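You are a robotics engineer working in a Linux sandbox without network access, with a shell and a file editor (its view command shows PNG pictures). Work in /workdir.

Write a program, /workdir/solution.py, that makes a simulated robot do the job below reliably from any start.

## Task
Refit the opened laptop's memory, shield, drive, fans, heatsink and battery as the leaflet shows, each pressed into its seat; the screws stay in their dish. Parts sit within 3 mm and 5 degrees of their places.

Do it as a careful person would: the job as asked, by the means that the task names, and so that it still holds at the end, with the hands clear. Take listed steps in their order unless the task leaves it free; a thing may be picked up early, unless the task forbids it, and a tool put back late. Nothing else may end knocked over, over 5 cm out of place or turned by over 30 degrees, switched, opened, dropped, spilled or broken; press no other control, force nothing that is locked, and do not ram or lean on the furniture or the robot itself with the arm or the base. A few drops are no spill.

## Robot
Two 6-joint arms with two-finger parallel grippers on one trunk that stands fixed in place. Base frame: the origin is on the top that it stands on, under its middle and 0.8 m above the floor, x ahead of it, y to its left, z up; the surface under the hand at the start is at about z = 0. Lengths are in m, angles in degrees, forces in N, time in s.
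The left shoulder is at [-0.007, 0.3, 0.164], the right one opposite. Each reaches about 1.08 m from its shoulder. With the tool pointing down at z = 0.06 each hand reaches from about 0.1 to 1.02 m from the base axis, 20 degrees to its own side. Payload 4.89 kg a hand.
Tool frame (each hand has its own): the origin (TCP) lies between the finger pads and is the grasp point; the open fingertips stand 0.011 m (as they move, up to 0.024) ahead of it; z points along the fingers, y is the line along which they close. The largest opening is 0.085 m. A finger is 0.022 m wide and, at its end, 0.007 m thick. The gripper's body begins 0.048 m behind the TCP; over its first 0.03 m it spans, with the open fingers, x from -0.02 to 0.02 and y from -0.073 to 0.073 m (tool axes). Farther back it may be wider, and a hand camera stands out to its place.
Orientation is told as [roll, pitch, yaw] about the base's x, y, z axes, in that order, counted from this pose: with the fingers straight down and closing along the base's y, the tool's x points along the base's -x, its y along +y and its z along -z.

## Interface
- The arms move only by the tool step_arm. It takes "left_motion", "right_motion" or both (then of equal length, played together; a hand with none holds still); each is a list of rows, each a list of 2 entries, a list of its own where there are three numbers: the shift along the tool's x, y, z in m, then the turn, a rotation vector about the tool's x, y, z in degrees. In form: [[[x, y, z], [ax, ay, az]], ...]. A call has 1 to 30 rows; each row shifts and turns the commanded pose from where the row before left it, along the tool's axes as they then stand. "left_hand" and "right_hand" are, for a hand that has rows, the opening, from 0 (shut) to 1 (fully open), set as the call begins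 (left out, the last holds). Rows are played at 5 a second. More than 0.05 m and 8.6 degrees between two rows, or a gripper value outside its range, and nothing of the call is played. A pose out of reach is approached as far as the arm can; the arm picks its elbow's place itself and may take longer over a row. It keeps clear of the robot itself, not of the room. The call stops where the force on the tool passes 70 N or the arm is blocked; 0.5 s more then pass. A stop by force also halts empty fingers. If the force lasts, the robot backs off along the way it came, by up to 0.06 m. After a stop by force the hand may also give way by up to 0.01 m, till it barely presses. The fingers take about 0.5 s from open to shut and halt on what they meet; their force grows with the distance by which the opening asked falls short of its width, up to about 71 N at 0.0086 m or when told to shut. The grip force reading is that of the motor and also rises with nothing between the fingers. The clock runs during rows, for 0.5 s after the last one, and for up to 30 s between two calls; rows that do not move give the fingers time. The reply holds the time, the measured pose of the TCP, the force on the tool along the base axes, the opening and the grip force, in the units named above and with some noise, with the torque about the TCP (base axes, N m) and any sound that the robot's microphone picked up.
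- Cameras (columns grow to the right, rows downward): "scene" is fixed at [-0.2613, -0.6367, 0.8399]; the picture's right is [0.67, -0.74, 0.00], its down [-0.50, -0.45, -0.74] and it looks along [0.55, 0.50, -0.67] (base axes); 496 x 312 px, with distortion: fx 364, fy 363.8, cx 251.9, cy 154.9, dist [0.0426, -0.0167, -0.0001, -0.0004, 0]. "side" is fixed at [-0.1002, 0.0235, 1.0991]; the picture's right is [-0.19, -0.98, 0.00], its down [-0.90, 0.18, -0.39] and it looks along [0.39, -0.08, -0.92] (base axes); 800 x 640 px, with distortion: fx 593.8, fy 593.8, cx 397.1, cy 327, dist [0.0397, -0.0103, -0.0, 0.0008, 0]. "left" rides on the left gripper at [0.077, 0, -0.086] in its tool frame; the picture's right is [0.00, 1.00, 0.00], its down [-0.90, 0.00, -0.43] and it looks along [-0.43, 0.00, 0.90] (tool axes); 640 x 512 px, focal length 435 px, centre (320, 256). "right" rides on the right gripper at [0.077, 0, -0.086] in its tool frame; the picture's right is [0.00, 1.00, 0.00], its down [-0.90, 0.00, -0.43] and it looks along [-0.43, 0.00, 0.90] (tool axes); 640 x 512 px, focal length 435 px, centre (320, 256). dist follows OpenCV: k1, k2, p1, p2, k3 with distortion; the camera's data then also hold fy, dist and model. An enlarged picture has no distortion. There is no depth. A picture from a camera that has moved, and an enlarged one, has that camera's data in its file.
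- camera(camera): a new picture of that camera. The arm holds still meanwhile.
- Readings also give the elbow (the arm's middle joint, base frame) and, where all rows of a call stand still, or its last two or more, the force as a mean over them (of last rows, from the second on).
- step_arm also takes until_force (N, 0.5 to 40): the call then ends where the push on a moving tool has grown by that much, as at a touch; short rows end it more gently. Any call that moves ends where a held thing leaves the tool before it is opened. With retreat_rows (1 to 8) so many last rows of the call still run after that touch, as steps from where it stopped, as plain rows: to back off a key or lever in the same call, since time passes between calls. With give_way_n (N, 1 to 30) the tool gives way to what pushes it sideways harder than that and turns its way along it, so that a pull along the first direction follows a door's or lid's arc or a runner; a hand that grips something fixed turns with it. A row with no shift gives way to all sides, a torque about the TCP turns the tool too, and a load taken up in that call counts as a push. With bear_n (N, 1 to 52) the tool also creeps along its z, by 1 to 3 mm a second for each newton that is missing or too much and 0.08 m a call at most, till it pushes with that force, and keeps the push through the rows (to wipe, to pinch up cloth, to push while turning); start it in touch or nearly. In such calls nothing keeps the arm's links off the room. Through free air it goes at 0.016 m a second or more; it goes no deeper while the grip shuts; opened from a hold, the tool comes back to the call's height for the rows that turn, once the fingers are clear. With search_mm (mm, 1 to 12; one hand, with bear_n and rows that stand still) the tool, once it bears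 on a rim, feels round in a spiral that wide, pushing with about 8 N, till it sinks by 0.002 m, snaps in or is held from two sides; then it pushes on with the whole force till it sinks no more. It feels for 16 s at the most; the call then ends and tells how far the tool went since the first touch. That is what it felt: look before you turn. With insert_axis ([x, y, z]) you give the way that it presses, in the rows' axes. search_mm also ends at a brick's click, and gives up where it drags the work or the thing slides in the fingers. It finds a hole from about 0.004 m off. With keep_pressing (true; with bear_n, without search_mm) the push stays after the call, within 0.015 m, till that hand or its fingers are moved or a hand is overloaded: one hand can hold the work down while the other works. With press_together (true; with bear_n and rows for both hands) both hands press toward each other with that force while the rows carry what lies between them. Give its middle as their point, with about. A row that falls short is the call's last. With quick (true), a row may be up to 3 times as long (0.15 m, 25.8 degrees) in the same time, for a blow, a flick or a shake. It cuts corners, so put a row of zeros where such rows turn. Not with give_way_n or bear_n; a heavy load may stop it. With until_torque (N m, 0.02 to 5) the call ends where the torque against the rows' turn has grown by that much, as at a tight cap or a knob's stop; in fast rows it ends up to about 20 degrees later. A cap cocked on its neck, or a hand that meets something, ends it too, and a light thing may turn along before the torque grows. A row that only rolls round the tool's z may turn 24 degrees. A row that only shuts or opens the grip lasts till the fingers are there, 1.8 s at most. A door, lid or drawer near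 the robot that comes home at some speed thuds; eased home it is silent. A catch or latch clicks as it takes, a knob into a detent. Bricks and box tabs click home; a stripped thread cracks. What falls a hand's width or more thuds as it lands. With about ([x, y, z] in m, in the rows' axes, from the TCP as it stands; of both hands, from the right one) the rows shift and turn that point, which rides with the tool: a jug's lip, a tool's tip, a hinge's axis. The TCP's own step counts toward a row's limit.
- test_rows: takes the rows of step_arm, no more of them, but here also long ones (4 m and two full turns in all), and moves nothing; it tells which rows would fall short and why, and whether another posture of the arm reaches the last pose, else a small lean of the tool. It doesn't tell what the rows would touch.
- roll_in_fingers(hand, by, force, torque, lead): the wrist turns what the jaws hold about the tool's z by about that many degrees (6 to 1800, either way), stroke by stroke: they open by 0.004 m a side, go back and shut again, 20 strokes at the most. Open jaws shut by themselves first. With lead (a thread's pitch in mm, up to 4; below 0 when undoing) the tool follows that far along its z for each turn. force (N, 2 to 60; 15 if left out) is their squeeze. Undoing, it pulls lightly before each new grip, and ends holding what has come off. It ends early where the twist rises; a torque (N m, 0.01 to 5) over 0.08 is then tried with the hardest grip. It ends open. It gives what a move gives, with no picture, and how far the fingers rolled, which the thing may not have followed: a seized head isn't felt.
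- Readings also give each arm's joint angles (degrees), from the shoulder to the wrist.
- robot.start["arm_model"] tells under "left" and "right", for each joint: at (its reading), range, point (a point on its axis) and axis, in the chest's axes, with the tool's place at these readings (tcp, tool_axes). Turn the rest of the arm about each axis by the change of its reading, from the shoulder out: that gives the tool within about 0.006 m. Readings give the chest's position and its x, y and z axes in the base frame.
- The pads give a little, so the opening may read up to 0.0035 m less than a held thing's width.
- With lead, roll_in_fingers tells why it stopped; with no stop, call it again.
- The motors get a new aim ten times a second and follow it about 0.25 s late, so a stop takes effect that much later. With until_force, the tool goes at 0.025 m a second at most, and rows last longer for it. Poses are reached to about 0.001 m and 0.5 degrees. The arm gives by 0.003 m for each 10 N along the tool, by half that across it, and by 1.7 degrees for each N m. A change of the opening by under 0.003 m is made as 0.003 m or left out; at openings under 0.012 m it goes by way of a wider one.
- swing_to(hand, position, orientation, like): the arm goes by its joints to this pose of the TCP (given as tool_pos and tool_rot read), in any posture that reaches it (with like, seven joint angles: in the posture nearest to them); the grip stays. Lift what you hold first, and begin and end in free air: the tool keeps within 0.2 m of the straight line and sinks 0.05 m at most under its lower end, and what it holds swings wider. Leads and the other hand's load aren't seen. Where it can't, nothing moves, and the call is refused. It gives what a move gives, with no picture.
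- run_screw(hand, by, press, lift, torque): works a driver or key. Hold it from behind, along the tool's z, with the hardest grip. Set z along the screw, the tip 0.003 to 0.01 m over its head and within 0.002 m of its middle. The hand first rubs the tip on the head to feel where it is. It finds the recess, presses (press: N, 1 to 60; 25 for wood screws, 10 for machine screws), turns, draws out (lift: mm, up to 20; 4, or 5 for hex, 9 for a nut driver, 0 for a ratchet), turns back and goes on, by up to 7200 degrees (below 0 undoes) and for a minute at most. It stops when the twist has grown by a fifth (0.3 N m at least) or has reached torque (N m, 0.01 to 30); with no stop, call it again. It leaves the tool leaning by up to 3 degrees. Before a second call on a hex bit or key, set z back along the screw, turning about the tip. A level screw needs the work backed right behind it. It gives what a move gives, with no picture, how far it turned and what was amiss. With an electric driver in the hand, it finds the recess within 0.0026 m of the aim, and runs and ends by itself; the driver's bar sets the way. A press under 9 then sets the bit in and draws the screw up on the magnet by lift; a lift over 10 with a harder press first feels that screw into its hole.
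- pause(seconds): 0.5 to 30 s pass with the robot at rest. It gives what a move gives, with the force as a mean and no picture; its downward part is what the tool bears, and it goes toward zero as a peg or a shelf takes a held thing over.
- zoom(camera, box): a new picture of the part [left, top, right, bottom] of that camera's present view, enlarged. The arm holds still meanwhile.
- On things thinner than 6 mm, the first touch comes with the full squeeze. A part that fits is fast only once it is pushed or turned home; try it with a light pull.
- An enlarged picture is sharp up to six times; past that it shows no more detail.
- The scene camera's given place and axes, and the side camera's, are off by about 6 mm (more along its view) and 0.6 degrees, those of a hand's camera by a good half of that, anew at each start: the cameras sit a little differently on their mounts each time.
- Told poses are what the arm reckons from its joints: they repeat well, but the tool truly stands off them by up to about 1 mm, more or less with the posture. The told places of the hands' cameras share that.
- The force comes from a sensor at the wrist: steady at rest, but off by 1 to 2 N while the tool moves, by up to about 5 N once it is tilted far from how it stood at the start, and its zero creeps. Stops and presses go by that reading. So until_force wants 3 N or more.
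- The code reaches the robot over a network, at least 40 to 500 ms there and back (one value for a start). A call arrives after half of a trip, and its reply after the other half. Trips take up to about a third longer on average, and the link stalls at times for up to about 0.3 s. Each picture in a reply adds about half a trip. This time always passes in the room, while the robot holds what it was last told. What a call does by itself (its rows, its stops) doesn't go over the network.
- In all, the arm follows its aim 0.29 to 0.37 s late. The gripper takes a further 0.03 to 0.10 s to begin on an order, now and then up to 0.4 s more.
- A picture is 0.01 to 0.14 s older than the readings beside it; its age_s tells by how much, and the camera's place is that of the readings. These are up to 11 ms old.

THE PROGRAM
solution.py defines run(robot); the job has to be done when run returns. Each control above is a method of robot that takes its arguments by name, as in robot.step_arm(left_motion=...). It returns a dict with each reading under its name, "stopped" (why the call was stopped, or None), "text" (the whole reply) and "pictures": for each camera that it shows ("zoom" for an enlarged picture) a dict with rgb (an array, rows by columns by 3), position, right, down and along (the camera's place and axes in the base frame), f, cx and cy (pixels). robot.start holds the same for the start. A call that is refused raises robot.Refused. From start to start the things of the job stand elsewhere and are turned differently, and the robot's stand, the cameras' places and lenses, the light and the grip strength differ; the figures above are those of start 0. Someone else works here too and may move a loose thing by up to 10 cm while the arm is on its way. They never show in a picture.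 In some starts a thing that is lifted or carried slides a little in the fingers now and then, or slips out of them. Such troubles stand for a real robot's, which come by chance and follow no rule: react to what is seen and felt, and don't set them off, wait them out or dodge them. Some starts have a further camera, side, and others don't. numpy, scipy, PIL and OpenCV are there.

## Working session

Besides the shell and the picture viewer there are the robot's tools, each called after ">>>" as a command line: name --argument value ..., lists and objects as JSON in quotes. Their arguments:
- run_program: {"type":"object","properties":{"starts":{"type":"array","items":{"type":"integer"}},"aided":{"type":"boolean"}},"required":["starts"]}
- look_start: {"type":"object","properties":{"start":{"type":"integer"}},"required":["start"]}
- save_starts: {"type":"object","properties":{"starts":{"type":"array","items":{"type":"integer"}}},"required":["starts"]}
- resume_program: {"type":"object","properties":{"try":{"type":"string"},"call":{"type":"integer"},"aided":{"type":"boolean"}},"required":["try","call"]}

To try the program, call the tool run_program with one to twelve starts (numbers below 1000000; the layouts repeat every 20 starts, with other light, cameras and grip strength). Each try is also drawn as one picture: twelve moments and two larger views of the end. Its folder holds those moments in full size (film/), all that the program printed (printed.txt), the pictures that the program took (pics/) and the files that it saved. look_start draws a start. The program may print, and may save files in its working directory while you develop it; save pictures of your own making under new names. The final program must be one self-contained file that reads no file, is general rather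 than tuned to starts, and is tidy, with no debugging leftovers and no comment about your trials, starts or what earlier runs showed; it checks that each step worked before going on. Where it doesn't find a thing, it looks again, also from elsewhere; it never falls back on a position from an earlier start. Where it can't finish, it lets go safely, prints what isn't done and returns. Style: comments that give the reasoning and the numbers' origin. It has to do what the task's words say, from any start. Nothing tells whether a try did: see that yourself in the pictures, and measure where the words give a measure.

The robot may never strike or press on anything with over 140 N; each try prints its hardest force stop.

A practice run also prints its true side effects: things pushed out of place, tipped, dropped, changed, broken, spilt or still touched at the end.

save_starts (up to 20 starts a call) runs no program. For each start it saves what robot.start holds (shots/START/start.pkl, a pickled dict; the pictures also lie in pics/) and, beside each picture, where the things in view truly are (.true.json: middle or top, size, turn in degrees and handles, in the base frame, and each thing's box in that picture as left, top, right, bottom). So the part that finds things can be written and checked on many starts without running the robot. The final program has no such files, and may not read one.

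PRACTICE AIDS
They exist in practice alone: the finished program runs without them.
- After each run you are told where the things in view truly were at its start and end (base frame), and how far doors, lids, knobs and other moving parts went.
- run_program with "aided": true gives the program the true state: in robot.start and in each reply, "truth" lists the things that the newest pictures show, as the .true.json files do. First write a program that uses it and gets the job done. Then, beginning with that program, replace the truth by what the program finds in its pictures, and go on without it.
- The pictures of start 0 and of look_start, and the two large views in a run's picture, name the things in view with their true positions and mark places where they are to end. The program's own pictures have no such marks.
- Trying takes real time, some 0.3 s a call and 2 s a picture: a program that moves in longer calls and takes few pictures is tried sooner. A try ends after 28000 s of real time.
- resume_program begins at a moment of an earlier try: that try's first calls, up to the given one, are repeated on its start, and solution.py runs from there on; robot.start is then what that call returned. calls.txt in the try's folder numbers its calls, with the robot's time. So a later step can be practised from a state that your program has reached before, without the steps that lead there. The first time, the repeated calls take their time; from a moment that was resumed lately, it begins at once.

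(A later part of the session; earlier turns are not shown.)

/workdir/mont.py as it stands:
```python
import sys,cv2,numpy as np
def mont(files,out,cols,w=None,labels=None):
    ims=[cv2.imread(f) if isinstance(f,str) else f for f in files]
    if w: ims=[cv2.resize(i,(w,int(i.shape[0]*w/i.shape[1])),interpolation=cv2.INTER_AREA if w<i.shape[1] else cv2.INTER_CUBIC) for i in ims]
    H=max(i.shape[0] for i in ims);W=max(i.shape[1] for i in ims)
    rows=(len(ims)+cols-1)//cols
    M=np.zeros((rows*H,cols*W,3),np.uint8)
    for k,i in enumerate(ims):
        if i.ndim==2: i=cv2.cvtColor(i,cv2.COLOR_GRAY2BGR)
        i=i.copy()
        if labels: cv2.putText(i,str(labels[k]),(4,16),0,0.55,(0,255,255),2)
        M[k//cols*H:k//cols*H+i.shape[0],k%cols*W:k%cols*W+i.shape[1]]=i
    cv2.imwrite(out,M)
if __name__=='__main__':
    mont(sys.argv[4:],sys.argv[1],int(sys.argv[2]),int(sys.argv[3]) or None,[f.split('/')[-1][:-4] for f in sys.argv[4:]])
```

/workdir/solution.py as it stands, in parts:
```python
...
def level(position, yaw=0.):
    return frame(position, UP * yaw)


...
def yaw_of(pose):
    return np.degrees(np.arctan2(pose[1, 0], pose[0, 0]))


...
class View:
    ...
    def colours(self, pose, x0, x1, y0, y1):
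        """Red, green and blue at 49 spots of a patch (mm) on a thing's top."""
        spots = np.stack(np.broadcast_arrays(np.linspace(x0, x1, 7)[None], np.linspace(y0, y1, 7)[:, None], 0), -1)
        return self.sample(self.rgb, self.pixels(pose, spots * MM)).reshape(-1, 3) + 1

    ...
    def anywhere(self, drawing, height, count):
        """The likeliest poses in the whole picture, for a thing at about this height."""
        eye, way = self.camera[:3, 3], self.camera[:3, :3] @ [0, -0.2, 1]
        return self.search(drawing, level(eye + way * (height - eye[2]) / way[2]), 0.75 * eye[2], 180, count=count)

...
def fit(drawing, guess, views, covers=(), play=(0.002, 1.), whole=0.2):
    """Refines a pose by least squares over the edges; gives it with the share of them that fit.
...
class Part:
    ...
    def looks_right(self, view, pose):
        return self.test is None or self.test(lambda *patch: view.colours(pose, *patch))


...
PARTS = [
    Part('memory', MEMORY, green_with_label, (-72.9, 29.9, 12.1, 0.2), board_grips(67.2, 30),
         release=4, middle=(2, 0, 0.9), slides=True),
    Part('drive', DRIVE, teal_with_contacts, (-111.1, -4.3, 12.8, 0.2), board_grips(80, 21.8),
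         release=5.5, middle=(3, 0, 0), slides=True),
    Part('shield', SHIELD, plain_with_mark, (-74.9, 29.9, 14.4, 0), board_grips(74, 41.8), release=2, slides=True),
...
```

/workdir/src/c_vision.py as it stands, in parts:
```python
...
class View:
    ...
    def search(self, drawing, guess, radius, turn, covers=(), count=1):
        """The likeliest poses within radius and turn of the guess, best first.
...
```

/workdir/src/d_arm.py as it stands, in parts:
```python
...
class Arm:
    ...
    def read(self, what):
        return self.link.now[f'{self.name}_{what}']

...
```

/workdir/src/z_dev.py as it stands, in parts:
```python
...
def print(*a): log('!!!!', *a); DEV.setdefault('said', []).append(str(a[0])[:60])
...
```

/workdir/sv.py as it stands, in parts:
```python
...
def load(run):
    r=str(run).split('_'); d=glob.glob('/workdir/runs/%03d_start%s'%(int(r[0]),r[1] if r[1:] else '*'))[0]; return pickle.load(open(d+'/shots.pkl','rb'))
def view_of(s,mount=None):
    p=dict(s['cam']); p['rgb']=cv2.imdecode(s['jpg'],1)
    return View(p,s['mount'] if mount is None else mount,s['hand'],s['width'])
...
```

```bash
cd /workdir && cat runs/098_start42/printed.txt | tail -5; grep -l "passed it" runs/*/log.txt; grep -H "passed it\|blocked" runs/0[6-9]*/log.txt | cut -c1-220 | head -40
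```

```text
real 1793 s; 5 troubles; sssssss 7 seated
runs/039_start12/log.txt
runs/048_start12/log.txt
runs/053_start12/log.txt
runs/064_start0/log.txt
runs/069_start6/log.txt
runs/083_start38/log.txt
runs/085_start21/log.txt
runs/089_start18/log.txt
runs/089_start9/log.txt
runs/092_start18/log.txt
runs/097_start18/log.txt
runs/097_start3/log.txt
runs/098_start41/log.txt
runs/098_start42/log.txt
runs/064_start0/log.txt:390  716.5     left {'give_way_n': 2, 'bear_n': 10} tip [ 224.04 -268.87   16.53] [0.1, 1.1, 1.2] F [-0.7, 0.4, 0.4] w 0.0 56.2 ['stopped in row 3 (leftthe force on the tool passed its']
runs/069_start6/log.txt:561 1129.8     left {'left_hand': 0.219} tip [ 217.17 -385.57   13.46] [0.8, 1.1, 90.6] F [0.3, 1.2, 0.9] w 0.0168 3.1 ['stopped in row 1 (leftthe force on the tool passed its']
runs/083_start38/log.txt:416  806.4     left {'until_force': 3.5} tip [212.89 657.15  13.74] [0.3, -1.3, 87.8] F [-0.3, 0.5, -1.4] w 0.0161 51.5 ['stopped in row 10 (lef the force on the tool passed it']
runs/083_start38/log.txt:438  844.1     left {'until_force': 3.5} tip [212.88 654.87  14.44] [0.1, -1.1, 87.6] F [-0.4, -0.6, 3.4] w 0.0161 44.5 ['stopped in row 10 (lef the force on the tool passed it']
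runs/085_start21/log.txt:103  185.2     left {'left_hand': 0.221} tip [189.93 -87.34   0.18] [0.1, -0.4, 147.4] F [-0.4, 0.0, 1.3] w 0.018 0.5 ['stopped in row 1 (leftthe force on the tool passed its']
runs/089_start18/log.txt:793 1508.7     left {'give_way_n': 2, 'bear_n': 52} tip [263.44 304.31  15.57] [0.5, 3.5, -0.2] F [0.2, 1.5, 2.7] w 0.0 39.5 ['heard: snap', 'stopped in row 8 (leftthe force on the tool passed it
runs/089_start9/log.txt:647 1174.8     right {'give_way_n': 2, 'bear_n': 20} tip [ 279.82 -137.54   14.93] [-0.1, 0.2, 0.2] F [0.4, -1.2, 3.2] w 0.0 52.9 ['heard: pop', 'stopped in row 4 (righ the force on the tool passe
runs/092_start18/log.txt:226  445.1     left {'left_hand': 0.22} tip [215.91 211.27  13.47] [0.9, -2.3, 90.7] F [-0.1, -0.1, -1.4] w 0.0165 1.0 ['heard: snap', 'stopped in row 1 (leftthe force on the tool passed its']
runs/097_start18/log.txt:201  388.7     left {'left_hand': 0.222} tip [218.25 214.23  13.85] [0.6, -2.2, 89.5] F [0.8, 0.4, 0.6] w 0.0159 2.6 ['stopped in row 2 (leftthe force on the tool passed its']
runs/097_start3/log.txt:208  443.9     left {'left_hand': 0.221} tip [ 217.46 -386.52   12.63] [0.1, -0.2, 90.4] F [-0.3, -1.2, 0.1] w 0.0158 4.8 ['stopped in row 1 (leftthe force on the tool passed its']
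runs/098_start41/log.txt:430  771.3     left {'left_hand': 0.219} tip [ 218.45 -387.13   13.44] [-1.3, 0.1, 91.1] F [-0.3, 0.1, 1.1] w 0.016 0.0 ['stopped in row 1 (leftthe force on the tool passed its']
runs/098_start42/log.txt:608 1136.0     left {} tip [214.7  214.67  12.86] [0.0, -2.3, 90.0] F [-0.4, -0.4, 0.7] w 0.016 33.9 ['stopped in row 19 (lef the force on the tool passed it']
```

```bash
cd /workdir && cat > t_sh.py <<'EOF'
import glob,re,sys,numpy as np
for f in sorted(glob.glob('runs/09[7-9]*/log.txt')):
    L=open(f).read().split('\n')
    for i,l in enumerate(L):
        if '>> shuffle' in l:
            hs=[x for x in L[:i] if 'HSTATE' in x][-1]
            seg=L[i+1:i+25]
            out=[]
            for x in seg:
                if 'INSPECT' in x: break
                m=re.search(r"(\{.*?\}) tip \[(.*?)\] (\[.*?\]) F (\[.*?\]) w (\S+) (\S+) (.*)",x)
                if m:
                    z=float(m[2].split()[2])
                    if z<20: out.append(('dn' if 'until' in m[1] else 'f' if 'hand' in m[1] else 'mv')+' %.1f%s'%(z,'T' if 'changed' in m[7] else '!' if 'passed' in m[7] else ''))
                m=re.search(r'offset heatsink \((.*?)\)',x)
                if m: out.append('off '+' '.join(m[1].split()[:3]))
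            nxt=[x for x in L[i:] if 'HSTATE' in x][:1]
            print(f[5:16],l.split()[0],hs.split('HSTATE')[1].split('loose')[0],*out,'->',nxt and nxt[0].split('HSTATE')[1].split('loose')[0])
EOF
python3 t_sh.py | cut -c1-220
```

```text
098_start41 378  [y0.90 Lx-1.6 z2.5 Rx-0.3 z5.0 p-0.0]  dn 14.0 f 13.7 off -0.41 1.14 3.86 f 12.9 ->  [y0.21 Lx-0.8 z2.8 Rx0.2 z0.5 p0.5] 
098_start41 420  [y0.50 Lx-0.7 z1.8 Rx0.6 z4.2 p1.2]  dn 14.1 f 13.8 off 0.55 0.82 4.14 f 13.4! f 14.5 ->  [y0.33 Lx-1.1 z2.8 Rx0.7 z4.4 p0.9] 
098_start41 438  [y0.33 Lx-1.1 z2.8 Rx0.7 z4.4 p0.9]  dn 13.5 f 13.2 off 0.34 0.76 4.56 mv 13.2 f 13.5 ->  [y0.30 Lx0.3 z2.0 Rx-0.6 z0.3 p0.4] 
098_start42 533  [y-0.84 Lx1.0 z6.0 Rx-1.1 z4.2 p-1.4]  dn 14.7 f 14.4 off 0.22 -0.54 4.46 f 14.9 ->  [y-0.12 Lx-0.0 z4.3 Rx-0.6 z0.5 p-0.6] 
098_start42 579  [y-0.60 Lx0.4 z2.3 Rx-0.8 z0.6 p0.4]  dn 12.9T f 13.3 off -0.52 -0.40 2.08 f 16.0 ->  [y0.84 Lx0.7 z0.9 Rx0.2 z5.2 p0.3] 
098_start42 599  [y0.84 Lx0.7 z0.9 Rx0.2 z5.2 p0.3]  dn 13.7T f 13.4 off 2.29 1.31 3.39 mv 12.9! f 13.0 ->  [y0.30 Lx0.4 z1.3 Rx-1.6 z4.9 p-0.5] 
098_start42 640  [y0.40 Lx0.5 z1.1 Rx-1.7 z5.0 p-0.5]  dn 13.1 f 13.0 off -0.93 0.69 2.62 f 12.8 ->  [y0.27 Lx0.4 z1.1 Rx-0.5 z5.0 p-0.7] 
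098_start43 432  [y-0.43 Lx-0.7 z1.8 Rx-2.5 z4.8 p-0.8]  dn 12.5 f 12.2 off -1.17 -0.36 2.88 f 11.5 ->  [y-0.62 Lx-0.5 z1.9 Rx-1.6 z4.8 p-0.6] 
098_start43 451  [y-0.62 Lx-0.5 z1.9 Rx-1.6 z4.8 p-0.6]  dn 12.7 f 12.4 off -1.18 -0.31 3.17 f 12.4 ->  [y-0.59 Lx-1.2 z4.1 Rx-1.2 z4.8 p-0.8] 
098_start43 470  [y-0.59 Lx-1.2 z4.1 Rx-1.2 z4.8 p-0.8]  dn 13.6 f 13.4 off -1.44 -0.27 4.24 f 12.5 ->  [y-0.11 Lx-0.6 z3.4 Rx-0.1 z0.4 p0.1] 
098_start44 427  [y-0.60 Lx-0.5 z4.4 Rx-0.5 z0.5 p0.0]  dn 12.6 f 12.6 off -0.61 -0.39 2.94 mv 15.7 f 15.7 ->  [y0.26 Lx-0.1 z3.0 Rx-0.1 z5.0 p0.1] 
098_start44 447  [y0.26 Lx-0.1 z3.0 Rx-0.1 z5.0 p0.1]  dn 13.6 f 13.3 off -0.78 0.62 4.37 f 12.5 ->  [y-0.26 Lx-0.8 z3.6 Rx-0.0 z0.5 p0.2] 
098_start44 646  [y-0.51 Lx-0.3 z-0.3 Rx-0.2 z-0.9 p0.0]  dn 17.4 dn 12.7T f 13.2 ->  [y-0.55 Lx-0.2 z-0.2 Rx-0.1 z-1.0 p0.2] 
098_start44 820  [y-0.38 Lx0.0 z-0.1 Rx-0.1 z-1.0 p-0.0]  dn 17.4 dn 13.9T f 14.1 ->  [y-0.41 Lx0.1 z-0.0 Rx-0.1 z-1.0 p0.1] 
098_start44 987  [y-0.47 Lx-0.1 z0.1 Rx-0.4 z-1.0 p-0.0]  dn 17.5 dn 14.1T f 14.2 ->  [y-0.39 Lx-0.1 z-0.0 Rx-0.3 z-1.0 p0.1] 
098_start45 361  [y-0.10 Lx0.3 z4.5 Rx-1.3 z4.5 p-1.5]  dn 14.0 f 13.8 off -0.63 0.38 3.71 f 13.1 ->  [y-0.46 Lx-1.2 z4.0 Rx0.5 z0.8 p0.3] 
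098_start46 396  [y-0.63 Lx0.1 z2.5 Rx-0.9 z0.7 p-0.0]  dn 20.0 dn 12.6 f 12.6 off -0.61 -0.37 2.15 f 15.8 ->  [y0.14 Lx-0.5 z1.2 Rx2.3 z5.6 p0.2] 
098_start46 416  [y0.14 Lx-0.5 z1.2 Rx2.3 z5.6 p0.2]  dn 13.2 f 12.9 off 0.40 0.53 3.61 mv 12.4 f 12.4 ->  [y0.31 Lx-0.0 z1.8 Rx-0.8 z5.3 p-0.9] 
098_start46 432  [y0.31 Lx-0.0 z1.8 Rx-0.8 z5.3 p-0.9]  dn 12.4 f 12.3 off -0.85 0.56 3.20 f 12.2 ->  [y0.04 Lx-0.0 z1.8 Rx-0.9 z0.8 p0.0] 
098_start49 412  [y-0.57 Lx-0.7 z4.3 Rx-0.5 z0.0 p0.3]  dn 20.0 dn 13.3 f 13.1 off -0.57 -0.42 2.81 mv 16.1 f 16.2 ->  [y0.13 Lx0.0 z2.4 Rx0.7 z4.6 p0.5] 
098_start49 430  [y0.13 Lx0.0 z2.4 Rx0.7 z4.6 p0.5]  dn 14.6 f 14.4 off 0.60 0.57 4.46 f 13.1 ->  [y-0.09 Lx0.4 z1.7 Rx-1.0 z4.2 p-0.4] 
098_start49 449  [y-0.09 Lx0.4 z1.7 Rx-1.0 z4.2 p-0.4]  dn 12.8 f 12.8 off -0.59 0.34 3.32 f 12.8 ->  [y0.03 Lx0.4 z1.7 Rx-1.2 z4.4 p-0.1] 
098_start52 425  [y-0.74 Lx-0.4 z4.4 Rx-0.5 z0.5 p0.1]  dn 13.5T f 13.1 off -0.66 -0.30 3.17 f 16.5 ->  [y0.23 Lx0.1 z2.8 Rx1.0 z4.9 p0.4] 
098_start52 445  [y0.23 Lx0.1 z2.8 Rx1.0 z4.9 p0.4]  dn 14.1 f 13.9 off 1.23 0.77 4.92 mv 12.6 f 12.8 ->  [y0.26 Lx0.3 z1.7 Rx-1.2 z4.8 p-0.6] 
098_start52 462  [y0.26 Lx0.3 z1.7 Rx-1.2 z4.8 p-0.6]  dn 13.3 f 13.0 off -0.72 0.75 3.15 f 12.8 ->  [y0.12 Lx0.2 z2.5 Rx-1.1 z4.2 p0.0] 
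```

```bash
cd /workdir && for s in 40 41 42 43 45 46 47 49 52; do echo "-- $s"; awk '/SEATED black/{f=1} /SEATED heatsink/{print; f=0} f' runs/098_start$s/log.txt | grep -E "HSTATE|PRESSED|>> (place|shuffle)|SEATED heat" | sed 's/^ *[0-9]* *[0-9.]* *//; s/PRESSED/  P/; s/left [-0-9.]* //; s/right [-0-9.]* //' | cut -c1-130; done
```

```text
-- 40
>> place heatsink
HSTATE [y-0.39 Lx-0.1 z3.4 Rx-0.2 z0.4 p0.1] loose 1 
  P heatsink 165 proud 3.06 loose 1 t:17.67 20:14.31 10:14.43 2:15.81 
  P heatsink 5 proud 1.48 loose 0 t:15.91 10:15.69 25:15.19 52:14.50['snap'] 25:14.56 10:14.76 2:14.60 
HSTATE [y0.03 Lx-0.2 z0.3 Rx0.2 z-0.8 p-0.1] loose 0 s
==== SEATED heatsink (0.00 0.03 -0.28 | 0.19 -0.07 0.09)
-- 41
>> place heatsink
HSTATE [y0.90 Lx-1.6 z2.5 Rx-0.3 z5.0 p-0.0] loose 1 
>> shuffle heatsink
HSTATE [y0.21 Lx-0.8 z2.8 Rx0.2 z0.5 p0.5] loose 1 
  P heatsink 165 proud 2.71 loose 1 t:16.93 20:15.61 10:15.66 2:16.16 
  P heatsink 5 proud 4.06 loose 1 t:18.49 10:18.31 2:18.49 
HSTATE [y0.50 Lx-0.7 z1.8 Rx0.6 z4.2 p1.2] loose 1 
>> shuffle heatsink
HSTATE [y0.33 Lx-1.1 z2.8 Rx0.7 z4.4 p0.9] loose 1 
>> shuffle heatsink
HSTATE [y0.30 Lx0.3 z2.0 Rx-0.6 z0.3 p0.4] loose 2 p
  P brown fan 0 proud 0.24 loose 1 t:14.13['pop', 'snap'] 10:14.11 2:14.43 
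  P heatsink 5 proud 2.25 loose 0 t:16.63 10:16.43 25:16.23 52:14.81['snap'] 25:14.82 10:15.02 2:14.97 
HSTATE [y0.07 Lx-1.0 z2.9 Rx0.1 z-0.8 p0.0] loose 0 pss
==== SEATED heatsink (-0.44 0.07 1.02 | 0.65 0.03 0.18)
-- 42
>> place heatsink
HSTATE [y-0.84 Lx1.0 z6.0 Rx-1.1 z4.2 p-1.4] loose 1 
>> shuffle heatsink
HSTATE [y-0.12 Lx-0.0 z4.3 Rx-0.6 z0.5 p-0.6] loose 1 
  P heatsink 165 proud 4.14 loose 1 t:18.76 20:15.32 10:15.50 2:16.10 
  P heatsink 5 proud 1.96 loose 1 t:16.21 10:15.94 25:15.41 52:15.12 25:15.32 10:16.03 2:16.36 
HSTATE [y-0.60 Lx0.4 z2.3 Rx-0.8 z0.6 p0.4] loose 1 
>> shuffle heatsink
HSTATE [y0.84 Lx0.7 z0.9 Rx0.2 z5.2 p0.3] loose 1 
>> shuffle heatsink
HSTATE [y0.30 Lx0.4 z1.3 Rx-1.6 z4.9 p-0.5] loose 1 
  P heatsink -161 proud 6.30 loose 1 t:20.51 20:19.55 10:19.77 2:20.31 
  P heatsink 5 proud 3.49 loose 1 t:17.81 10:17.44 2:17.91 
HSTATE [y0.40 Lx0.5 z1.1 Rx-1.7 z5.0 p-0.5] loose 1 
>> shuffle heatsink
HSTATE [y0.27 Lx0.4 z1.1 Rx-0.5 z5.0 p-0.7] loose 1 
  P heatsink -161 proud 6.26 loose 1 t:20.53 20:14.23 10:15.41 2:15.73 
  P heatsink 5 proud 1.43 loose 0 t:15.92 10:15.48 25:15.25 52:14.25['snap'] 25:14.49 10:14.61 2:14.54 
HSTATE [y0.04 Lx0.4 z0.0 Rx-0.4 z-0.5 p-0.1] loose 0 s
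==== SEATED heatsink (-0.00 0.04 -0.28 | 0.09 -0.09 -0.13)
-- 43
>> place heatsink
HSTATE [y-0.41 Lx-0.4 z3.9 Rx-0.2 z0.4 p-0.1] loose 1 
  P heatsink 165 proud 3.17 loose 1 t:17.51 20:14.95 10:14.98 2:15.73['pop'] ['snap']
  P heatsink 5 proud 3.21 loose 1 t:17.27['snap'] 10:17.11 2:17.27 
HSTATE [y-0.43 Lx-0.7 z1.8 Rx-2.5 z4.8 p-0.8] loose 1 ps
>> shuffle heatsink
HSTATE [y-0.62 Lx-0.5 z1.9 Rx-1.6 z4.8 p-0.6] loose 1 ps
>> shuffle heatsink
HSTATE [y-0.59 Lx-1.2 z4.1 Rx-1.2 z4.8 p-0.8] loose 1 ps
>> shuffle heatsink
HSTATE [y-0.11 Lx-0.6 z3.4 Rx-0.1 z0.4 p0.1] loose 1 ps
  P heatsink 165 proud 0.86 loose 1 t:15.33 20:13.77 10:13.99 2:14.81 
  P heatsink 5 proud 0.72 loose 0 t:14.87 10:14.69 25:13.81['snap'] 10:13.89 2:14.27 
HSTATE [y0.06 Lx-1.0 z2.8 Rx0.2 z-1.1 p0.0] loose 0 pss
==== SEATED heatsink (-0.39 0.06 0.82 | 0.69 0.01 0.22)
-- 45
>> place heatsink
HSTATE [y-0.10 Lx0.3 z4.5 Rx-1.3 z4.5 p-1.5] loose 1 
>> shuffle heatsink
HSTATE [y-0.46 Lx-1.2 z4.0 Rx0.5 z0.8 p0.3] loose 2 p
  P heatsink 165 proud 1.43 loose 2 t:15.93['pop'] 20:14.66 10:14.70 2:15.10 
  P brown fan 0 proud -0.63 loose 1 t:13.39['snap'] 10:13.31 2:13.39 
  P heatsink 5 proud 1.33 loose 0 t:15.59 10:15.31 25:14.63 52:14.23['snap'] 25:14.30 10:14.37 2:14.43 
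HSTATE [y-0.10 Lx-1.3 z2.3 Rx0.7 z-1.2 p0.1] loose 0 pss
==== SEATED heatsink (-0.28 -0.10 0.55 | 0.62 0.13 0.35)
-- 46
>> place heatsink
HSTATE [y-0.20 Lx0.1 z4.3 Rx-0.5 z0.7 p-0.5] loose 1 
  P heatsink 165 proud 4.01 loose 1 t:18.51 20:15.30 10:15.54 2:15.76 
  P heatsink 5 proud 2.01 loose 1 t:16.31 10:15.83 25:15.41 52:15.08 25:15.24 10:15.80 2:15.96 
HSTATE [y-0.63 Lx0.1 z2.5 Rx-0.9 z0.7 p-0.0] loose 1 
>> shuffle heatsink
HSTATE [y0.14 Lx-0.5 z1.2 Rx2.3 z5.6 p0.2] loose 1 
>> shuffle heatsink
HSTATE [y0.31 Lx-0.0 z1.8 Rx-0.8 z5.3 p-0.9] loose 2 p
>> shuffle heatsink
HSTATE [y0.04 Lx-0.0 z1.8 Rx-0.9 z0.8 p0.0] loose 2 p
  P brown fan 0 proud -0.53 loose 1 t:13.83['pop', 'snap'] 10:13.71 2:13.81 
  P heatsink 5 proud 1.16 loose 1 t:15.61 10:15.39 25:14.51['snap'] 10:14.61 2:14.71 ['pop']
  P brown fan 0 proud -0.55 loose 1 t:13.81['pop'] 10:13.71 2:13.71 
  P black fan 0 proud -0.40 loose 1 t:13.61 10:13.61 2:13.73 
  P heatsink 5 proud -0.12 loose 0 t:14.33 10:14.23 25:14.11['snap'] 10:14.21 2:14.53 
HSTATE [y0.16 Lx-0.5 z2.4 Rx-0.0 z-0.6 p-0.0] loose 0 pssps
==== SEATED heatsink (-0.26 0.16 0.84 | 0.53 -0.02 0.09)
-- 47
>> place heatsink
HSTATE [y-0.38 Lx-0.8 z4.2 Rx0.3 z0.4 p-0.2] loose 1 
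  P heatsink 165 proud 3.15 loose 1 t:17.61 20:15.60 10:14.67 2:15.97 
  P heatsink 5 proud 1.87 loose 0 t:16.23 10:16.01 25:14.59['snap'] 10:14.67 2:15.05 
HSTATE [y-0.02 Lx-0.3 z0.4 Rx0.3 z-0.8 p-0.2] loose 0 s
==== SEATED heatsink (-0.00 -0.02 -0.29 | 0.22 -0.16 0.10)
-- 49
>> place heatsink
HSTATE [y-0.44 Lx0.1 z4.1 Rx-0.2 z-0.1 p0.2] loose 2 p
  P heatsink 165 proud 3.59 loose 2 t:17.69['pop'] 20:16.27['snap'] 10:15.78['pop'] 2:16.38 
  P brown fan 0 proud 0.24 loose 2 t:14.01['snap'] 10:13.91 2:14.21 ['pop']
  P black fan 0 proud -0.01 loose 2 t:14.11['pop'] 10:14.09 2:14.41 
  P heatsink 5 proud 2.47 loose 2 t:16.71 10:16.49 25:15.89 52:15.56 25:15.72 10:16.34 2:16.67 
  P brown fan 0 proud 0.42 loose 1 t:14.19['snap'] 10:14.11 2:14.09 
  P black fan 0 proud 0.17 loose 1 t:14.29 10:14.27 2:14.29 
  P heatsink 5 proud 2.45 loose 1 t:16.69 10:16.49 25:15.79 52:15.46 25:15.56 10:16.10 2:16.69 
HSTATE [y-0.57 Lx-0.7 z4.3 Rx-0.5 z0.0 p0.3] loose 1 pspsps
>> shuffle heatsink
HSTATE [y0.13 Lx0.0 z2.4 Rx0.7 z4.6 p0.5] loose 2 pspspsp
>> shuffle heatsink
HSTATE [y-0.09 Lx0.4 z1.7 Rx-1.0 z4.2 p-0.4] loose 2 pspspsp
>> shuffle heatsink
HSTATE [y0.03 Lx0.4 z1.7 Rx-1.2 z4.4 p-0.1] loose 2 pspspsp
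  P heatsink -161 proud 5.76 loose 2 t:20.24['pop'] 20:14.10 10:15.57 2:15.97 
  P brown fan 0 proud 0.13 loose 1 t:14.03['snap'] 10:13.93 2:14.03 
  P heatsink 5 proud 1.74 loose 1 t:16.02 10:15.77['pop'] 25:15.63 52:14.44['snap'] 25:14.65 10:14.84 2:15.05 
  P brown fan 0 proud 0.29 loose 1 t:14.19 10:14.13 2:14.19 
  P black fan 0 proud 0.27 loose 0 t:14.31['snap'] 10:14.23 2:14.51 
HSTATE [y0.09 Lx-0.5 z2.8 Rx-0.2 z-1.0 p0.3] loose 0 pspspspspss
==== SEATED heatsink (-0.31 0.09 0.93 | 0.67 0.32 0.06)
-- 52
>> place heatsink
HSTATE [y-0.09 Lx0.5 z4.6 Rx-0.5 z0.4 p-0.6] loose 1 
  P heatsink 165 proud 4.68 loose 1 t:19.19 20:15.41['pop'] 10:15.56['snap'] 2:16.41 
  P heatsink 5 proud 3.95 loose 1 t:18.39['pop'] 10:18.19['snap'] 2:18.39 
  P brown fan 0 proud 0.15 loose 1 t:14.31 10:14.21 2:14.21 
  P black fan 0 proud -0.39 loose 1 t:13.81 10:13.71 2:13.81 
  P heatsink 5 proud 2.07 loose 1 t:16.51 10:16.41 25:15.89 52:15.48 25:15.60 10:16.07 2:16.51 
HSTATE [y-0.74 Lx-0.4 z4.4 Rx-0.5 z0.5 p0.1] loose 1 psps
>> shuffle heatsink
HSTATE [y0.23 Lx0.1 z2.8 Rx1.0 z4.9 p0.4] loose 1 psps
>> shuffle heatsink
HSTATE [y0.26 Lx0.3 z1.7 Rx-1.2 z4.8 p-0.6] loose 2 pspsp
>> shuffle heatsink
HSTATE [y0.12 Lx0.2 z2.5 Rx-1.1 z4.2 p0.0] loose 2 pspsp
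  P heatsink -161 proud 1.57 loose 2 t:16.11['pop'] 20:14.49 10:15.69 2:15.83 
  P heatsink 165 proud 1.40 loose 2 t:15.93 20:14.49 10:14.69 2:15.93 
  P brown fan 0 proud -0.01 loose 1 t:14.13['snap'] 10:14.13 2:14.13 
  P heatsink 5 proud 1.65 loose 1 t:16.09 10:15.91 25:15.73 52:14.43['snap', 'pop'] 25:14.60 10:14.66 2:14.70 
  P brown fan 0 proud -0.23 loose 0 t:13.91 10:14.03['snap'] 2:14.13 
HSTATE [y0.03 Lx0.4 z0.2 Rx-0.3 z-0.6 p0.1] loose 0 pspspssps
==== SEATED heatsink (0.04 0.03 -0.18 | 0.15 0.14 -0.12)
```

```bash
cd /workdir && cat exp.py; for f in runs/097_start*/log.txt; do echo "-- $f"; awk '/SEATED black/{f=1} f' $f | grep -E "HSTATE|PRESSED heat|>> (place|shuffle)|SEATED heat|####" | sed 's/^ *[0-9]* *[0-9.]* *//; s/PRESSED heatsink/  P/; s/left [-0-9.]* //; s/right [-0-9.]* //; s/HSTATE //; s/ heatsink//; s/ t:.*//' | cut -c1-60 | tr '\n' ';' ; echo; done; grep -n -A8 "^THREADING" runs/097_start3/solution.py
```

```text
def dev_run(robot):
    job = Job(robot); job.begin(); H = BY['heatsink']
    for part in FANS: job.refit(part)
    def state(off):
        (rx, ry, rz), (lx, ly, lz) = (carry(off, H.ends) - H.ends) * 1000
        return '[y%.2f Lx%.1f z%.1f Rx%.1f z%.1f p%.1f]' % (off[1, 3] * 1000, lx, lz, rx, rz, turn_of(off)[1])
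    def heard():
        s = ''.join(w[0] for w in job.link.sounds[DEV.get('h', 2):]); DEV['h'] = len(job.link.sounds); return s
    old = Job.let_go
    def let_go(job):
        DEV['rel'] = '%s z%.1f F%s' % (heard(), job.arm.tip[2] * 1000, job.arm.read('contact_force')); old(job)
    Job.let_go = let_go
    views, off = job.inspect(H)
    for cycle in range(7):
        try:
            arm, grip, hold = job.plan_carry(H, job.places[H])
            rz, lz = (carry(off, H.ends) - H.ends)[:, 2]
            if H.miss(off) > 0.008: job.place(H, job.pick(H, grip, hold, views)); out = ['full']
            else: job.shuffle(H, grip, hold, views, H.way[1:] if lz > 0.0024 else H.way[-1:]); out = ['long' if lz > 0.0024 else 'short']
            views, off = job.inspect(H); log('CYCLE', *out, DEV['rel'], heard(), state(off), 'loose', job.loose())
            rz, lz = (carry(off, H.ends) - H.ends)[:, 2]
            if rz < 0.0024 < lz:
                job.touch(H, H.ends[1]); job.bear_down(H, H.ends[1], [20]); views, off = job.inspect(H); log('CYCLE   pressL', heard(), state(off))
                rz, lz = (carry(off, H.ends) - H.ends)[:, 2]
            if cycle >= 2 and max(rz, lz) < 0.0024:
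                fast = job.fasten(H); views, off = job.inspect(H); log('CYCLE FAST', fast, heard(), state(off))
                if fast: break
        except Trouble as t:
            print(t); log('CYCLE trouble', t); job.recover(H); views, off = job.inspect(H)
-- runs/097_start0/log.txt
>> place;  P 5 proud 1.71 loose 1;  P 5 proud 0.41 loose 1;  P 5 proud 0.39 loose 1;
-- runs/097_start1/log.txt
>> place;  P 165 proud 3.32 loose 1;  P 5 proud 1.07 loose 0;
-- runs/097_start12/log.txt
>> place;  P 165 proud 2.33 loose 1;
-- runs/097_start14/log.txt
>> place;  P 165 proud 3.00 loose 2;  P 165 proud 1.15 loose 2;  P 5 proud 1.46 loose 0;
-- runs/097_start18/log.txt
>> place;>> place;  P 5 proud 1.88 loose 1;
-- runs/097_start3/log.txt
>> place;  P 165 proud 3.07 loose 1;  P 165 proud 2.42 loose 1;  P 5 proud 1.85 loose 1;  P 5 proud 0.59 loose 1;  P 5 proud 0.65 loose 1;
-- runs/097_start7/log.txt
>> place;  P 165 proud 2.31 loose 1;  P 165 proud 1.98 loose 1;  P 165 proud 1.81 loose 2;  P 165 proud 1.81 loose 2;
-- runs/097_start9/log.txt
>> place;  P 5 proud 1.55 loose 0;
```

```bash
cd /workdir && for f in runs/09[67]_start*/log.txt; do echo "-- $f"; grep CYCLE $f | sed 's/^ *[0-9]* *[0-9.]* *//; s/CYCLE//; s/F\[[^]]*\]//' | cut -c1-90; done; grep -n -B1 -A6 "tipped(-" runs/097_start3/solution.py runs/096_start*/solution.py | grep tipped | cut -c1-220 | sort -u | head
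```

```text
-- runs/096_start0/log.txt
 l z21.1 F(-0.2 -0.5 -0.5) | z17.8 F(-0.2 0.7 -0.2)[y0.31 Lx-8.0 z-2.7 Rx-7.4 z10.7 p-0.0]
-- runs/097_start0/log.txt
 full  z14.3   [y-0.18 Lx-0.1 z1.2 Rx-0.4 z0.6 p0.1] loose 1
 short pps z12.8   [y0.22 Lx0.7 z1.3 Rx-0.4 z0.5 p0.0] loose 2
 short  z13.8   [y0.21 Lx0.7 z1.4 Rx-0.2 z0.3 p0.0] loose 2
 FAST True s [y0.03 Lx-0.0 z-0.2 Rx-0.0 z-0.7 p0.0]
-- runs/097_start1/log.txt
 full  z13.8   [y0.04 Lx5.0 z6.4 Rx-0.2 z4.7 p0.3] loose 1
 long  z11.9   [y-0.47 Lx-0.5 z3.9 Rx0.1 z0.1 p-0.1] loose 1
   pressL  [y0.15 Lx0.4 z1.6 Rx-0.6 z0.3 p0.2]
 short p z13.7   [y0.03 Lx0.5 z1.3 Rx-1.1 z0.4 p0.2] loose 2
 FAST True ss [y0.04 Lx-1.1 z2.8 Rx0.4 z-1.0 p-0.3]
-- runs/097_start12/log.txt
 full p z12.0  s [y-1.13 Lx4.1 z2.8 Rx0.0 z0.0 p0.1] loose 1
   pressL  [y-1.09 Lx3.0 z4.2 Rx0.1 z0.1 p0.1]
 long  z15.9   [y-0.18 Lx-0.6 z1.9 Rx0.3 z4.5 p-0.7] loose 1
 short  z12.6   [y-0.23 Lx-0.3 z1.9 Rx0.7 z4.5 p-0.9] loose 1
 short  z13.8   [y-0.22 Lx0.1 z2.1 Rx0.2 z4.5 p-0.7] loose 1
 short  z12.7   [y-0.19 Lx0.2 z1.9 Rx0.1 z4.6 p-0.7] loose 1
 short  z13.1   [y-0.08 Lx-0.3 z2.7 Rx0.5 z4.5 p-0.3] loose 1
 long p z14.5   [y-0.06 Lx0.2 z1.7 Rx-0.4 z4.3 p-0.6] loose 2
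-- runs/097_start14/log.txt
 full p z12.6   [y-0.40 Lx-0.8 z3.4 Rx0.3 z0.4 p0.1] loose 2
   pressL  [y-0.72 Lx-1.4 z4.1 Rx-0.1 z4.5 p-0.7]
 long  z12.8   [y-0.38 Lx-0.5 z1.5 Rx0.3 z0.3 p0.1] loose 2
 short  z13.2   [y0.09 Lx-0.7 z3.2 Rx-0.7 z0.5 p0.0] loose 2
   pressL  [y0.26 Lx-0.5 z1.3 Rx0.1 z0.7 p0.0]
 FAST True ss [y0.07 Lx-0.2 z-0.1 Rx0.2 z-0.6 p0.0]
-- runs/097_start18/log.txt
 full p z13.1  s [y-0.83 Lx10.8 z6.8 Rx-17.5 z7.5 p-1.2] loose 1
 full p z15.2   [y-0.83 Lx5.4 z1.7 Rx-1.4 z5.1 p-0.8] loose 2
 short  z13.3   [y-0.76 Lx3.6 z1.8 Rx-2.0 z4.9 p-0.7] loose 2
 short sp z13.3   [y-0.81 Lx4.2 z1.7 Rx-1.5 z4.9 p-0.5] loose 2
 short  z13.0   [y-0.79 Lx2.1 z4.0 Rx-1.2 z4.6 p-0.2] loose 2
 long s z13.6   [y-0.03 Lx0.4 z1.4 Rx0.2 z0.3 p0.2] loose 1
 FAST True sps [y-0.09 Lx-1.0 z2.8 Rx0.2 z-0.8 p-0.4]
-- runs/097_start3/log.txt
 full  z12.4   [y-0.59 Lx-0.5 z2.9 Rx-0.1 z0.6 p0.0] loose 1
   pressL  [y-0.75 Lx-0.5 z1.8 Rx-0.6 z4.9 p-0.7]
 short  z12.8   [y-0.80 Lx-0.7 z2.4 Rx-0.0 z0.5 p-0.1] loose 1
   pressL  [y0.44 Lx0.1 z1.5 Rx-0.1 z0.6 p0.2]
 short p z13.7   [y-0.35 Lx-0.1 z1.5 Rx0.4 z0.5 p0.1] loose 2
 FAST True s [y0.01 Lx-0.3 z0.2 Rx0.2 z-0.6 p0.1]
-- runs/097_start7/log.txt
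 trouble the heatsink is not between the fingers
 full  z12.2   [y-0.44 Lx-0.7 z3.4 Rx0.1 z0.4 p0.0] loose 1
   pressL  [y-0.71 Lx-0.9 z2.5 Rx-0.1 z0.7 p-0.0]
 long pps z14.5   [y-0.21 Lx-1.4 z3.2 Rx-0.5 z4.4 p-1.1] loose 2
 long s z12.5   [y-0.48 Lx-1.1 z2.8 Rx-0.1 z3.1 p-0.4] loose 1
 long ps z11.6   [y-0.52 Lx-1.0 z4.3 Rx-0.3 z0.6 p-0.1] loose 1
   pressL  [y-0.73 Lx-0.6 z1.8 Rx-0.6 z4.1 p-1.0]
 short p z13.0   [y-0.40 Lx-0.2 z4.0 Rx-0.7 z0.7 p-0.5] loose 2
   pressL  [y-0.76 Lx0.2 z1.8 Rx-1.8 z4.8 p-1.0]
 short  z12.8   [y-0.78 Lx0.0 z2.7 Rx-0.8 z0.5 p-0.1] loose 2
   pressL  [y-0.72 Lx-0.4 z4.1 Rx-1.5 z4.1 p-0.5]
-- runs/097_start9/log.txt
 full p z12.3   [y0.20 Lx0.4 z1.6 Rx-0.2 z0.7 p0.2] loose 2
 short  z12.5   [y0.31 Lx0.6 z1.7 Rx-0.8 z0.5 p0.1] loose 2
 short  z14.2   [y0.30 Lx0.5 z1.6 Rx-0.8 z0.6 p0.2] loose 2
 FAST True ss [y-0.06 Lx-0.1 z0.2 Rx-0.1 z-0.3 p-0.2]
runs/096_start0/solution.py:1409:    held = inverse(arm.pose) @ job.laptop @ H.seat @ raised(tipped(-7.2, 0.77, 2.6), 0.0085)
runs/096_start0/solution.py:793:         way=[tipped(-7, 0.7, 2.5), tipped(-7, 0.7, 2.5), tipped(1, 0.7, 2.5, -0.3), tipped(0.5, 0.8, 1.4, -0.25)]),
runs/097_start3/solution.py:795:         way=[tipped(-7, 0, 2.5), tipped(-7, -2.5, 2.5), tipped(0.5, -2.5, 2.5, -0.3), tipped(0.6, 0, 0.6, -0.25)]),
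```

```bash
cd /workdir && cat > t_spot.py <<'EOF'
import sys,sv,dv
from dv import *
from solution import PARTS
S=sv.load('98_42'); v=sv.view_of(S[19], S[23]['mount'])
part=[p for p in PARTS if p.name=='drive'][0]
starts=[s@level((0,0,0),t) for s in v.anywhere(part.drawing,0.015,10) for t in (0,180)]
for s in starts:
    p,sh=fit(part.drawing,s,[v],play=(0.006,3),whole=0.8)
    print(np.round(p[:3,3]*1000,1),round(yaw_of(p),1),round(sh,2),part.looks_right(v,p), np.median(v.colours(p,-4,4,-25,25),0), np.median(v.colours(p,-8,8,38.3,38.8),0), np.mean(v.colours(p,3.6,8,-36.7,-32.4),0))
EOF
python3 t_spot.py
cat > t_share.py <<'EOF'
# best share of each confirm (two-view locate) per part
import glob,re,collections,numpy as np
D=collections.defaultdict(list)
for f in sorted(glob.glob('runs/*/log.txt')):
    r=int(f.split('/')[1][:3])
    if r<80: continue
    cur={}
    for l in open(f):
        m=re.search(r'locate (\w+) \[(\d+), (\d+)\] \((.*?)\) (\S+) moved',l)
        if m and m[1]!='LAPTOP': cur[m[1],m[3]]=max(cur.get((m[1],m[3]),0),float(m[5]))
        m=re.search(r'^ *(\d+) .*INSPECT (.*) (left|right) \((.*?)\)',l)
        if m:
            k=(m[2].upper().replace(' ','_'),m[1])
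            if k in cur: D[k[0]].append((cur[k],f[5:-8],m[1],m[4]))
for k,v in D.items():
    s=np.array([x[0] for x in v]); print(k,len(s),np.percentile(s,[0,1,5,25,50]))
    for x in sorted(v)[:9]:
        if x[0]<0.62: print('   ',*x)
EOF
python3 t_share.py
```

```text
[353.4 638.2  12.3] -90.2 0.44 False [65.145 56.67  50.102] [69.342 57.188 47.853] [70.333 61.073 53.783]
[353.3 638.2  12.3] 89.8 0.43 False [65.319 56.773 49.767] [69.809 60.464 52.009] [57.733 49.769 44.482]
[291.4 699.9  11.3] -0.9 0.53 False [206.537 209.102 201.597] [71.624 61.445 53.699] [190.025 189.059 179.537]
[291.4 699.7  11.5] 179.2 0.53 False [209.166 209.402 202.579] [177.636 173.914 167.1  ] [72.28  60.736 54.362]
[345.5 598.9  18.6] -90.4 0.6 True [ 97.732 131.837 148.394] [159.46  144.128 135.674] [103.791 138.662 156.31 ]
[342.8 599.   18.5] 89.5 0.57 False [ 98.331 132.046 148.329] [101.731 135.439 151.631] [ 96.714 128.15  145.462]
[290.8 672.8  11. ] -179.4 0.5 False [175.881 174.21  169.395] [ 80.733  92.969 103.915] [122.747 101.499  98.737]
[291.2 671.5  12.5] -0.7 0.47 False [188.947 189.798 182.826] [226.487 227.367 218.433] [74.007 70.166 68.566]
[291.5 719.8  13.1] -0.1 0.42 False [76.55  65.271 59.112] [82.533 64.45  59.218] [172.796 179.263 179.156]
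[291.5 719.6  13.3] 180.0 0.4 False [76.465 65.45  59.022] [219.505 222.064 210.802] [77.766 65.248 57.541]
[227.8 737.4  13.8] 179.6 0.4 False [158.283 170.619 160.108] [54.682 72.787 79.571] [1. 1. 1.]
[227.9 738.9  14.1] -0.5 0.39 False [175.468 181.342 170.815] [1. 1. 1.] [71.403 89.939 64.998]
[206.1 730.6  17.2] 179.3 0.63 False [116.609 153.032 170.79 ] [120.104 156.967 176.524] [1. 1. 1.]
[206.3 738.9  17.3] -0.6 0.61 False [116.245 152.357 170.489] [1. 1. 1.] [118.709 144.034 146.92 ]
[196.1 639.4  16.1] 89.4 0.83 True [ 47.865  98.395 104.204] [149.388 160.072 123.69 ] [168.754 186.98  181.949]
[198.2 639.9  14.8] -90.6 0.62 True [ 48.079  98.203 103.815] [ 82.331 112.82  114.381] [ 64.401 115.759 119.454]
[343.6 627.   12.4] 87.3 0.43 False [40.975 34.59  30.328] [55.12  49.807 46.567] [66.957 57.251 51.063]
[343.6 627.2  12.1] -92.6 0.46 False [41.766 34.616 30.387] [57.176 52.438 45.603] [46.4   36.505 30.493]
[386.6 468.5  15.6] -90.7 0.42 False [76.993 66.116 57.22 ] [159.729 139.536 129.313] [115.783 107.43   92.19 ]
[385.3 468.5  14.2] 89.3 0.44 False [75.923 64.636 56.719] [153.718 127.081  91.548] [53.742 42.896 37.31 ]
HEATSINK 671 [0.5  0.52 0.55 0.59 0.62]
    0.5 089_start14 680 4.04 0.39 2.70 | -0.81 0.13 0.74
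    0.5 094_start18 443 -0.04 0.29 3.77 | -0.32 -0.42 0.02
    0.51 090_start18 530 -0.15 0.12 3.93 | -0.23 0.03 -0.20
    0.51 094_start18 462 -0.62 0.18 3.43 | -0.22 -0.90 -0.06
    0.52 090_start18 392 0.26 -0.66 1.71 | 0.24 -0.62 -1.37
    0.52 090_start18 491 0.05 0.09 3.53 | -0.33 -0.28 0.57
    0.52 090_start18 736 0.20 -0.21 2.79 | -0.59 -0.89 -0.08
    0.52 094_start18 477 -0.29 -0.04 2.61 | -0.45 -0.90 -0.25
    0.52 094_start18 488 -0.41 -0.13 2.81 | -0.39 -0.91 -0.23
MEMORY 201 [0.46 0.47 0.48 0.73 0.79]
    0.46 089_start2 42 1.63 267.05 -0.90 | 18.59 -1.09 -0.15
    0.46 089_start3 325 -10.96 223.88 -10.49 | 2.63 0.56 178.86
    0.47 089_start1 43 -1.56 232.68 -4.42 | 0.21 1.22 -1.48
    0.47 089_start3 183 1.95 223.22 -9.33 | 4.03 0.04 178.43
    0.47 089_start3 272 -10.80 223.82 -10.16 | 3.10 1.16 178.73
    0.47 089_start3 360 -12.30 224.23 -9.89 | 2.84 -0.48 178.53
    0.47 089_start3 59 4.44 217.72 -9.94 | -3.63 -0.32 -179.85
    0.48 089_start3 171 2.10 223.19 -9.54 | 3.75 -0.64 178.58
    0.48 089_start3 194 -17.62 223.67 -9.73 | 3.39 -1.07 178.35
DRIVE 246 [0.45   0.48   0.7125 0.79   0.87  ]
    0.45 098_start42 114 163.41 303.97 -5.84 | 25.71 25.56 -88.38
    0.48 098_start42 103 165.65 305.82 -11.04 | 0.29 -0.07 -91.06
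    0.48 098_start42 127 162.92 305.90 -5.85 | 1.13 1.01 -90.99
    0.48 098_start42 140 161.79 305.22 -2.66 | 19.64 18.93 -89.39
    0.48 098_start42 189 158.02 304.51 0.08 | 1.38 0.16 -91.10
    0.5 098_start42 159 159.86 308.79 13.08 | -0.32 -0.13 -90.99
    0.51 098_start42 174 156.49 305.19 5.83 | 0.38 1.35 -91.76
    0.55 098_start48 314 8.14 30.47 2.92 | 2.71 -1.90 -0.80
    0.58 083_start28 377 -0.28 -0.77 3.27 | -0.07 0.22 -0.27
SHIELD 125 [0.76   0.7624 0.82   0.87   0.89  ]
BROWN_FAN 257 [0.46  0.71  0.738 0.77  0.81 ]
    0.46 089_start7 342 -50.16 364.83 7.20 | 15.35 -2.60 -1.70
BLACK_FAN 225 [0.71 0.74 0.77 0.83 0.86]
BATTERY 124 [0.49   0.5    0.5215 0.6    0.68  ]
    0.49 089_start12 792 70.82 -135.00 -1.47 | 1.08 10.71 0.03
    0.5 083_start38 718 -0.27 0.78 4.83 | 0.82 -0.63 -0.14
    0.5 098_start40 568 -0.18 0.36 1.45 | -0.19 0.17 -0.17
    0.51 083_start30 640 -0.06 0.13 1.60 | -0.32 -0.33 0.23
    0.51 089_start12 767 67.04 -136.69 1.16 | 3.53 9.82 1.43
    0.51 098_start46 554 -0.07 0.99 3.03 | -0.19 -5.49 -0.44
    0.52 089_start12 776 66.66 -136.55 2.35 | 3.86 10.64 1.68
    0.53 089_start0 1059 -0.37 0.51 5.07 | 0.78 -3.69 0.46
    0.53 089_start0 794 -0.25 0.11 2.58 | 0.22 -0.35 0.37
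```

```bash
cd /workdir && cat > t_stick.py <<'EOF'
import sys,sv,dv,glob,pickle
from dv import *
out=[]
for d in sorted(glob.glob('runs/*/shots.pkl')):
    r=int(d.split('/')[1][:3])
    if r<83: continue
    S=pickle.load(open(d,'rb')); pairs={}
    for n,s in S.items():
        for f in s['fits']:
            if f['name']=='DRIVE' and len(f['views'])==2 and f['share']>pairs.get(tuple(f['views']),(0,))[0]: pairs[tuple(f['views'])]=(f['share'],f['pose'])
    for vs,(sh,p) in pairs.items():
        if sh<0.45: continue
        rr=[]
        for n in vs:
            v=sv.view_of(S[n]); red=np.median(v.colours(p,-4,4,-25,25),0)
            rr.append((np.median(v.colours(p,-8,8,38.3,38.8)[:,0])/red[0], np.median(v.colours(p,3.6,8,-36.7,-32.4)[:,0])/red[0], min(red[1:])/red[0]))
        out.append((sh,d[5:-10],vs,np.array(rr)))
out.sort(key=lambda o:o[3][:,1].max())
for o in out[:22]: print('%.2f'%o[0],o[1],o[2],o[3].ravel())
print(len(out), np.percentile([o[3][:,1].max() for o in out if o[0]>0.6],[0,1,5,50,100]), np.percentile([o[3][:,1].min() for o in out if o[0]>0.6],[0,1,5,50,100]))
EOF
python3 t_stick.py
```

```text
0.56 085_start21 (322, 324) [0.952 0.889 0.918 0.805 0.945 0.938]
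0.54 089_start4 (128, 130) [1.083 0.806 1.328 1.009 1.016 1.354]
0.52 089_start0 (127, 129) [1.069 0.858 1.243 1.003 1.023 1.241]
0.67 089_start9 (188, 190) [2.66  1.039 1.797 2.477 0.998 1.816]
0.76 085_start21 (536, 538) [1.015 0.983 0.95  0.807 1.069 0.956]
0.45 098_start42 (153, 155) [0.981 1.103 1.322 1.454 1.07  1.344]
0.51 098_start42 (172, 174) [1.033 1.103 1.332 1.69  1.087 1.342]
0.48 098_start42 (187, 189) [1.057 1.087 1.342 1.795 1.11  1.336]
0.48 098_start42 (101, 103) [1.347 1.092 1.338 1.754 1.116 1.342]
0.45 098_start42 (112, 114) [1.419 1.102 1.341 1.839 1.134 1.345]
0.76 085_start21 (112, 114) [1.042 0.999 0.974 0.906 1.138 0.957]
0.48 098_start42 (138, 140) [1.26  1.104 1.351 1.924 1.146 1.341]
0.75 098_start48 (297, 299) [1.019 1.061 1.741 1.342 1.149 2.144]
0.81 085_start21 (637, 639) [0.476 0.94  0.92  0.404 1.158 0.948]
0.81 085_start21 (431, 433) [0.516 1.033 0.937 0.396 1.16  0.946]
0.73 098_start48 (156, 159) [1.995 1.133 1.759 2.134 1.165 1.667]
0.48 098_start42 (125, 127) [1.112 1.093 1.327 1.912 1.179 1.346]
0.74 098_start48 (263, 265) [1.066 1.073 1.754 1.515 1.187 2.137]
0.50 098_start42 (157, 159) [1.821 1.13  1.342 2.304 1.205 1.322]
0.73 085_start21 (213, 215) [0.522 1.018 0.962 0.399 1.205 0.941]
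0.77 098_start48 (95, 97) [0.778 1.162 1.667 1.18  1.223 1.914]
0.73 098_start48 (207, 209) [1.945 1.134 1.739 2.283 1.327 2.144]
247 [1.039 1.141 1.359 4.325 8.536] [0.94  0.998 1.131 2.947 3.923]
```

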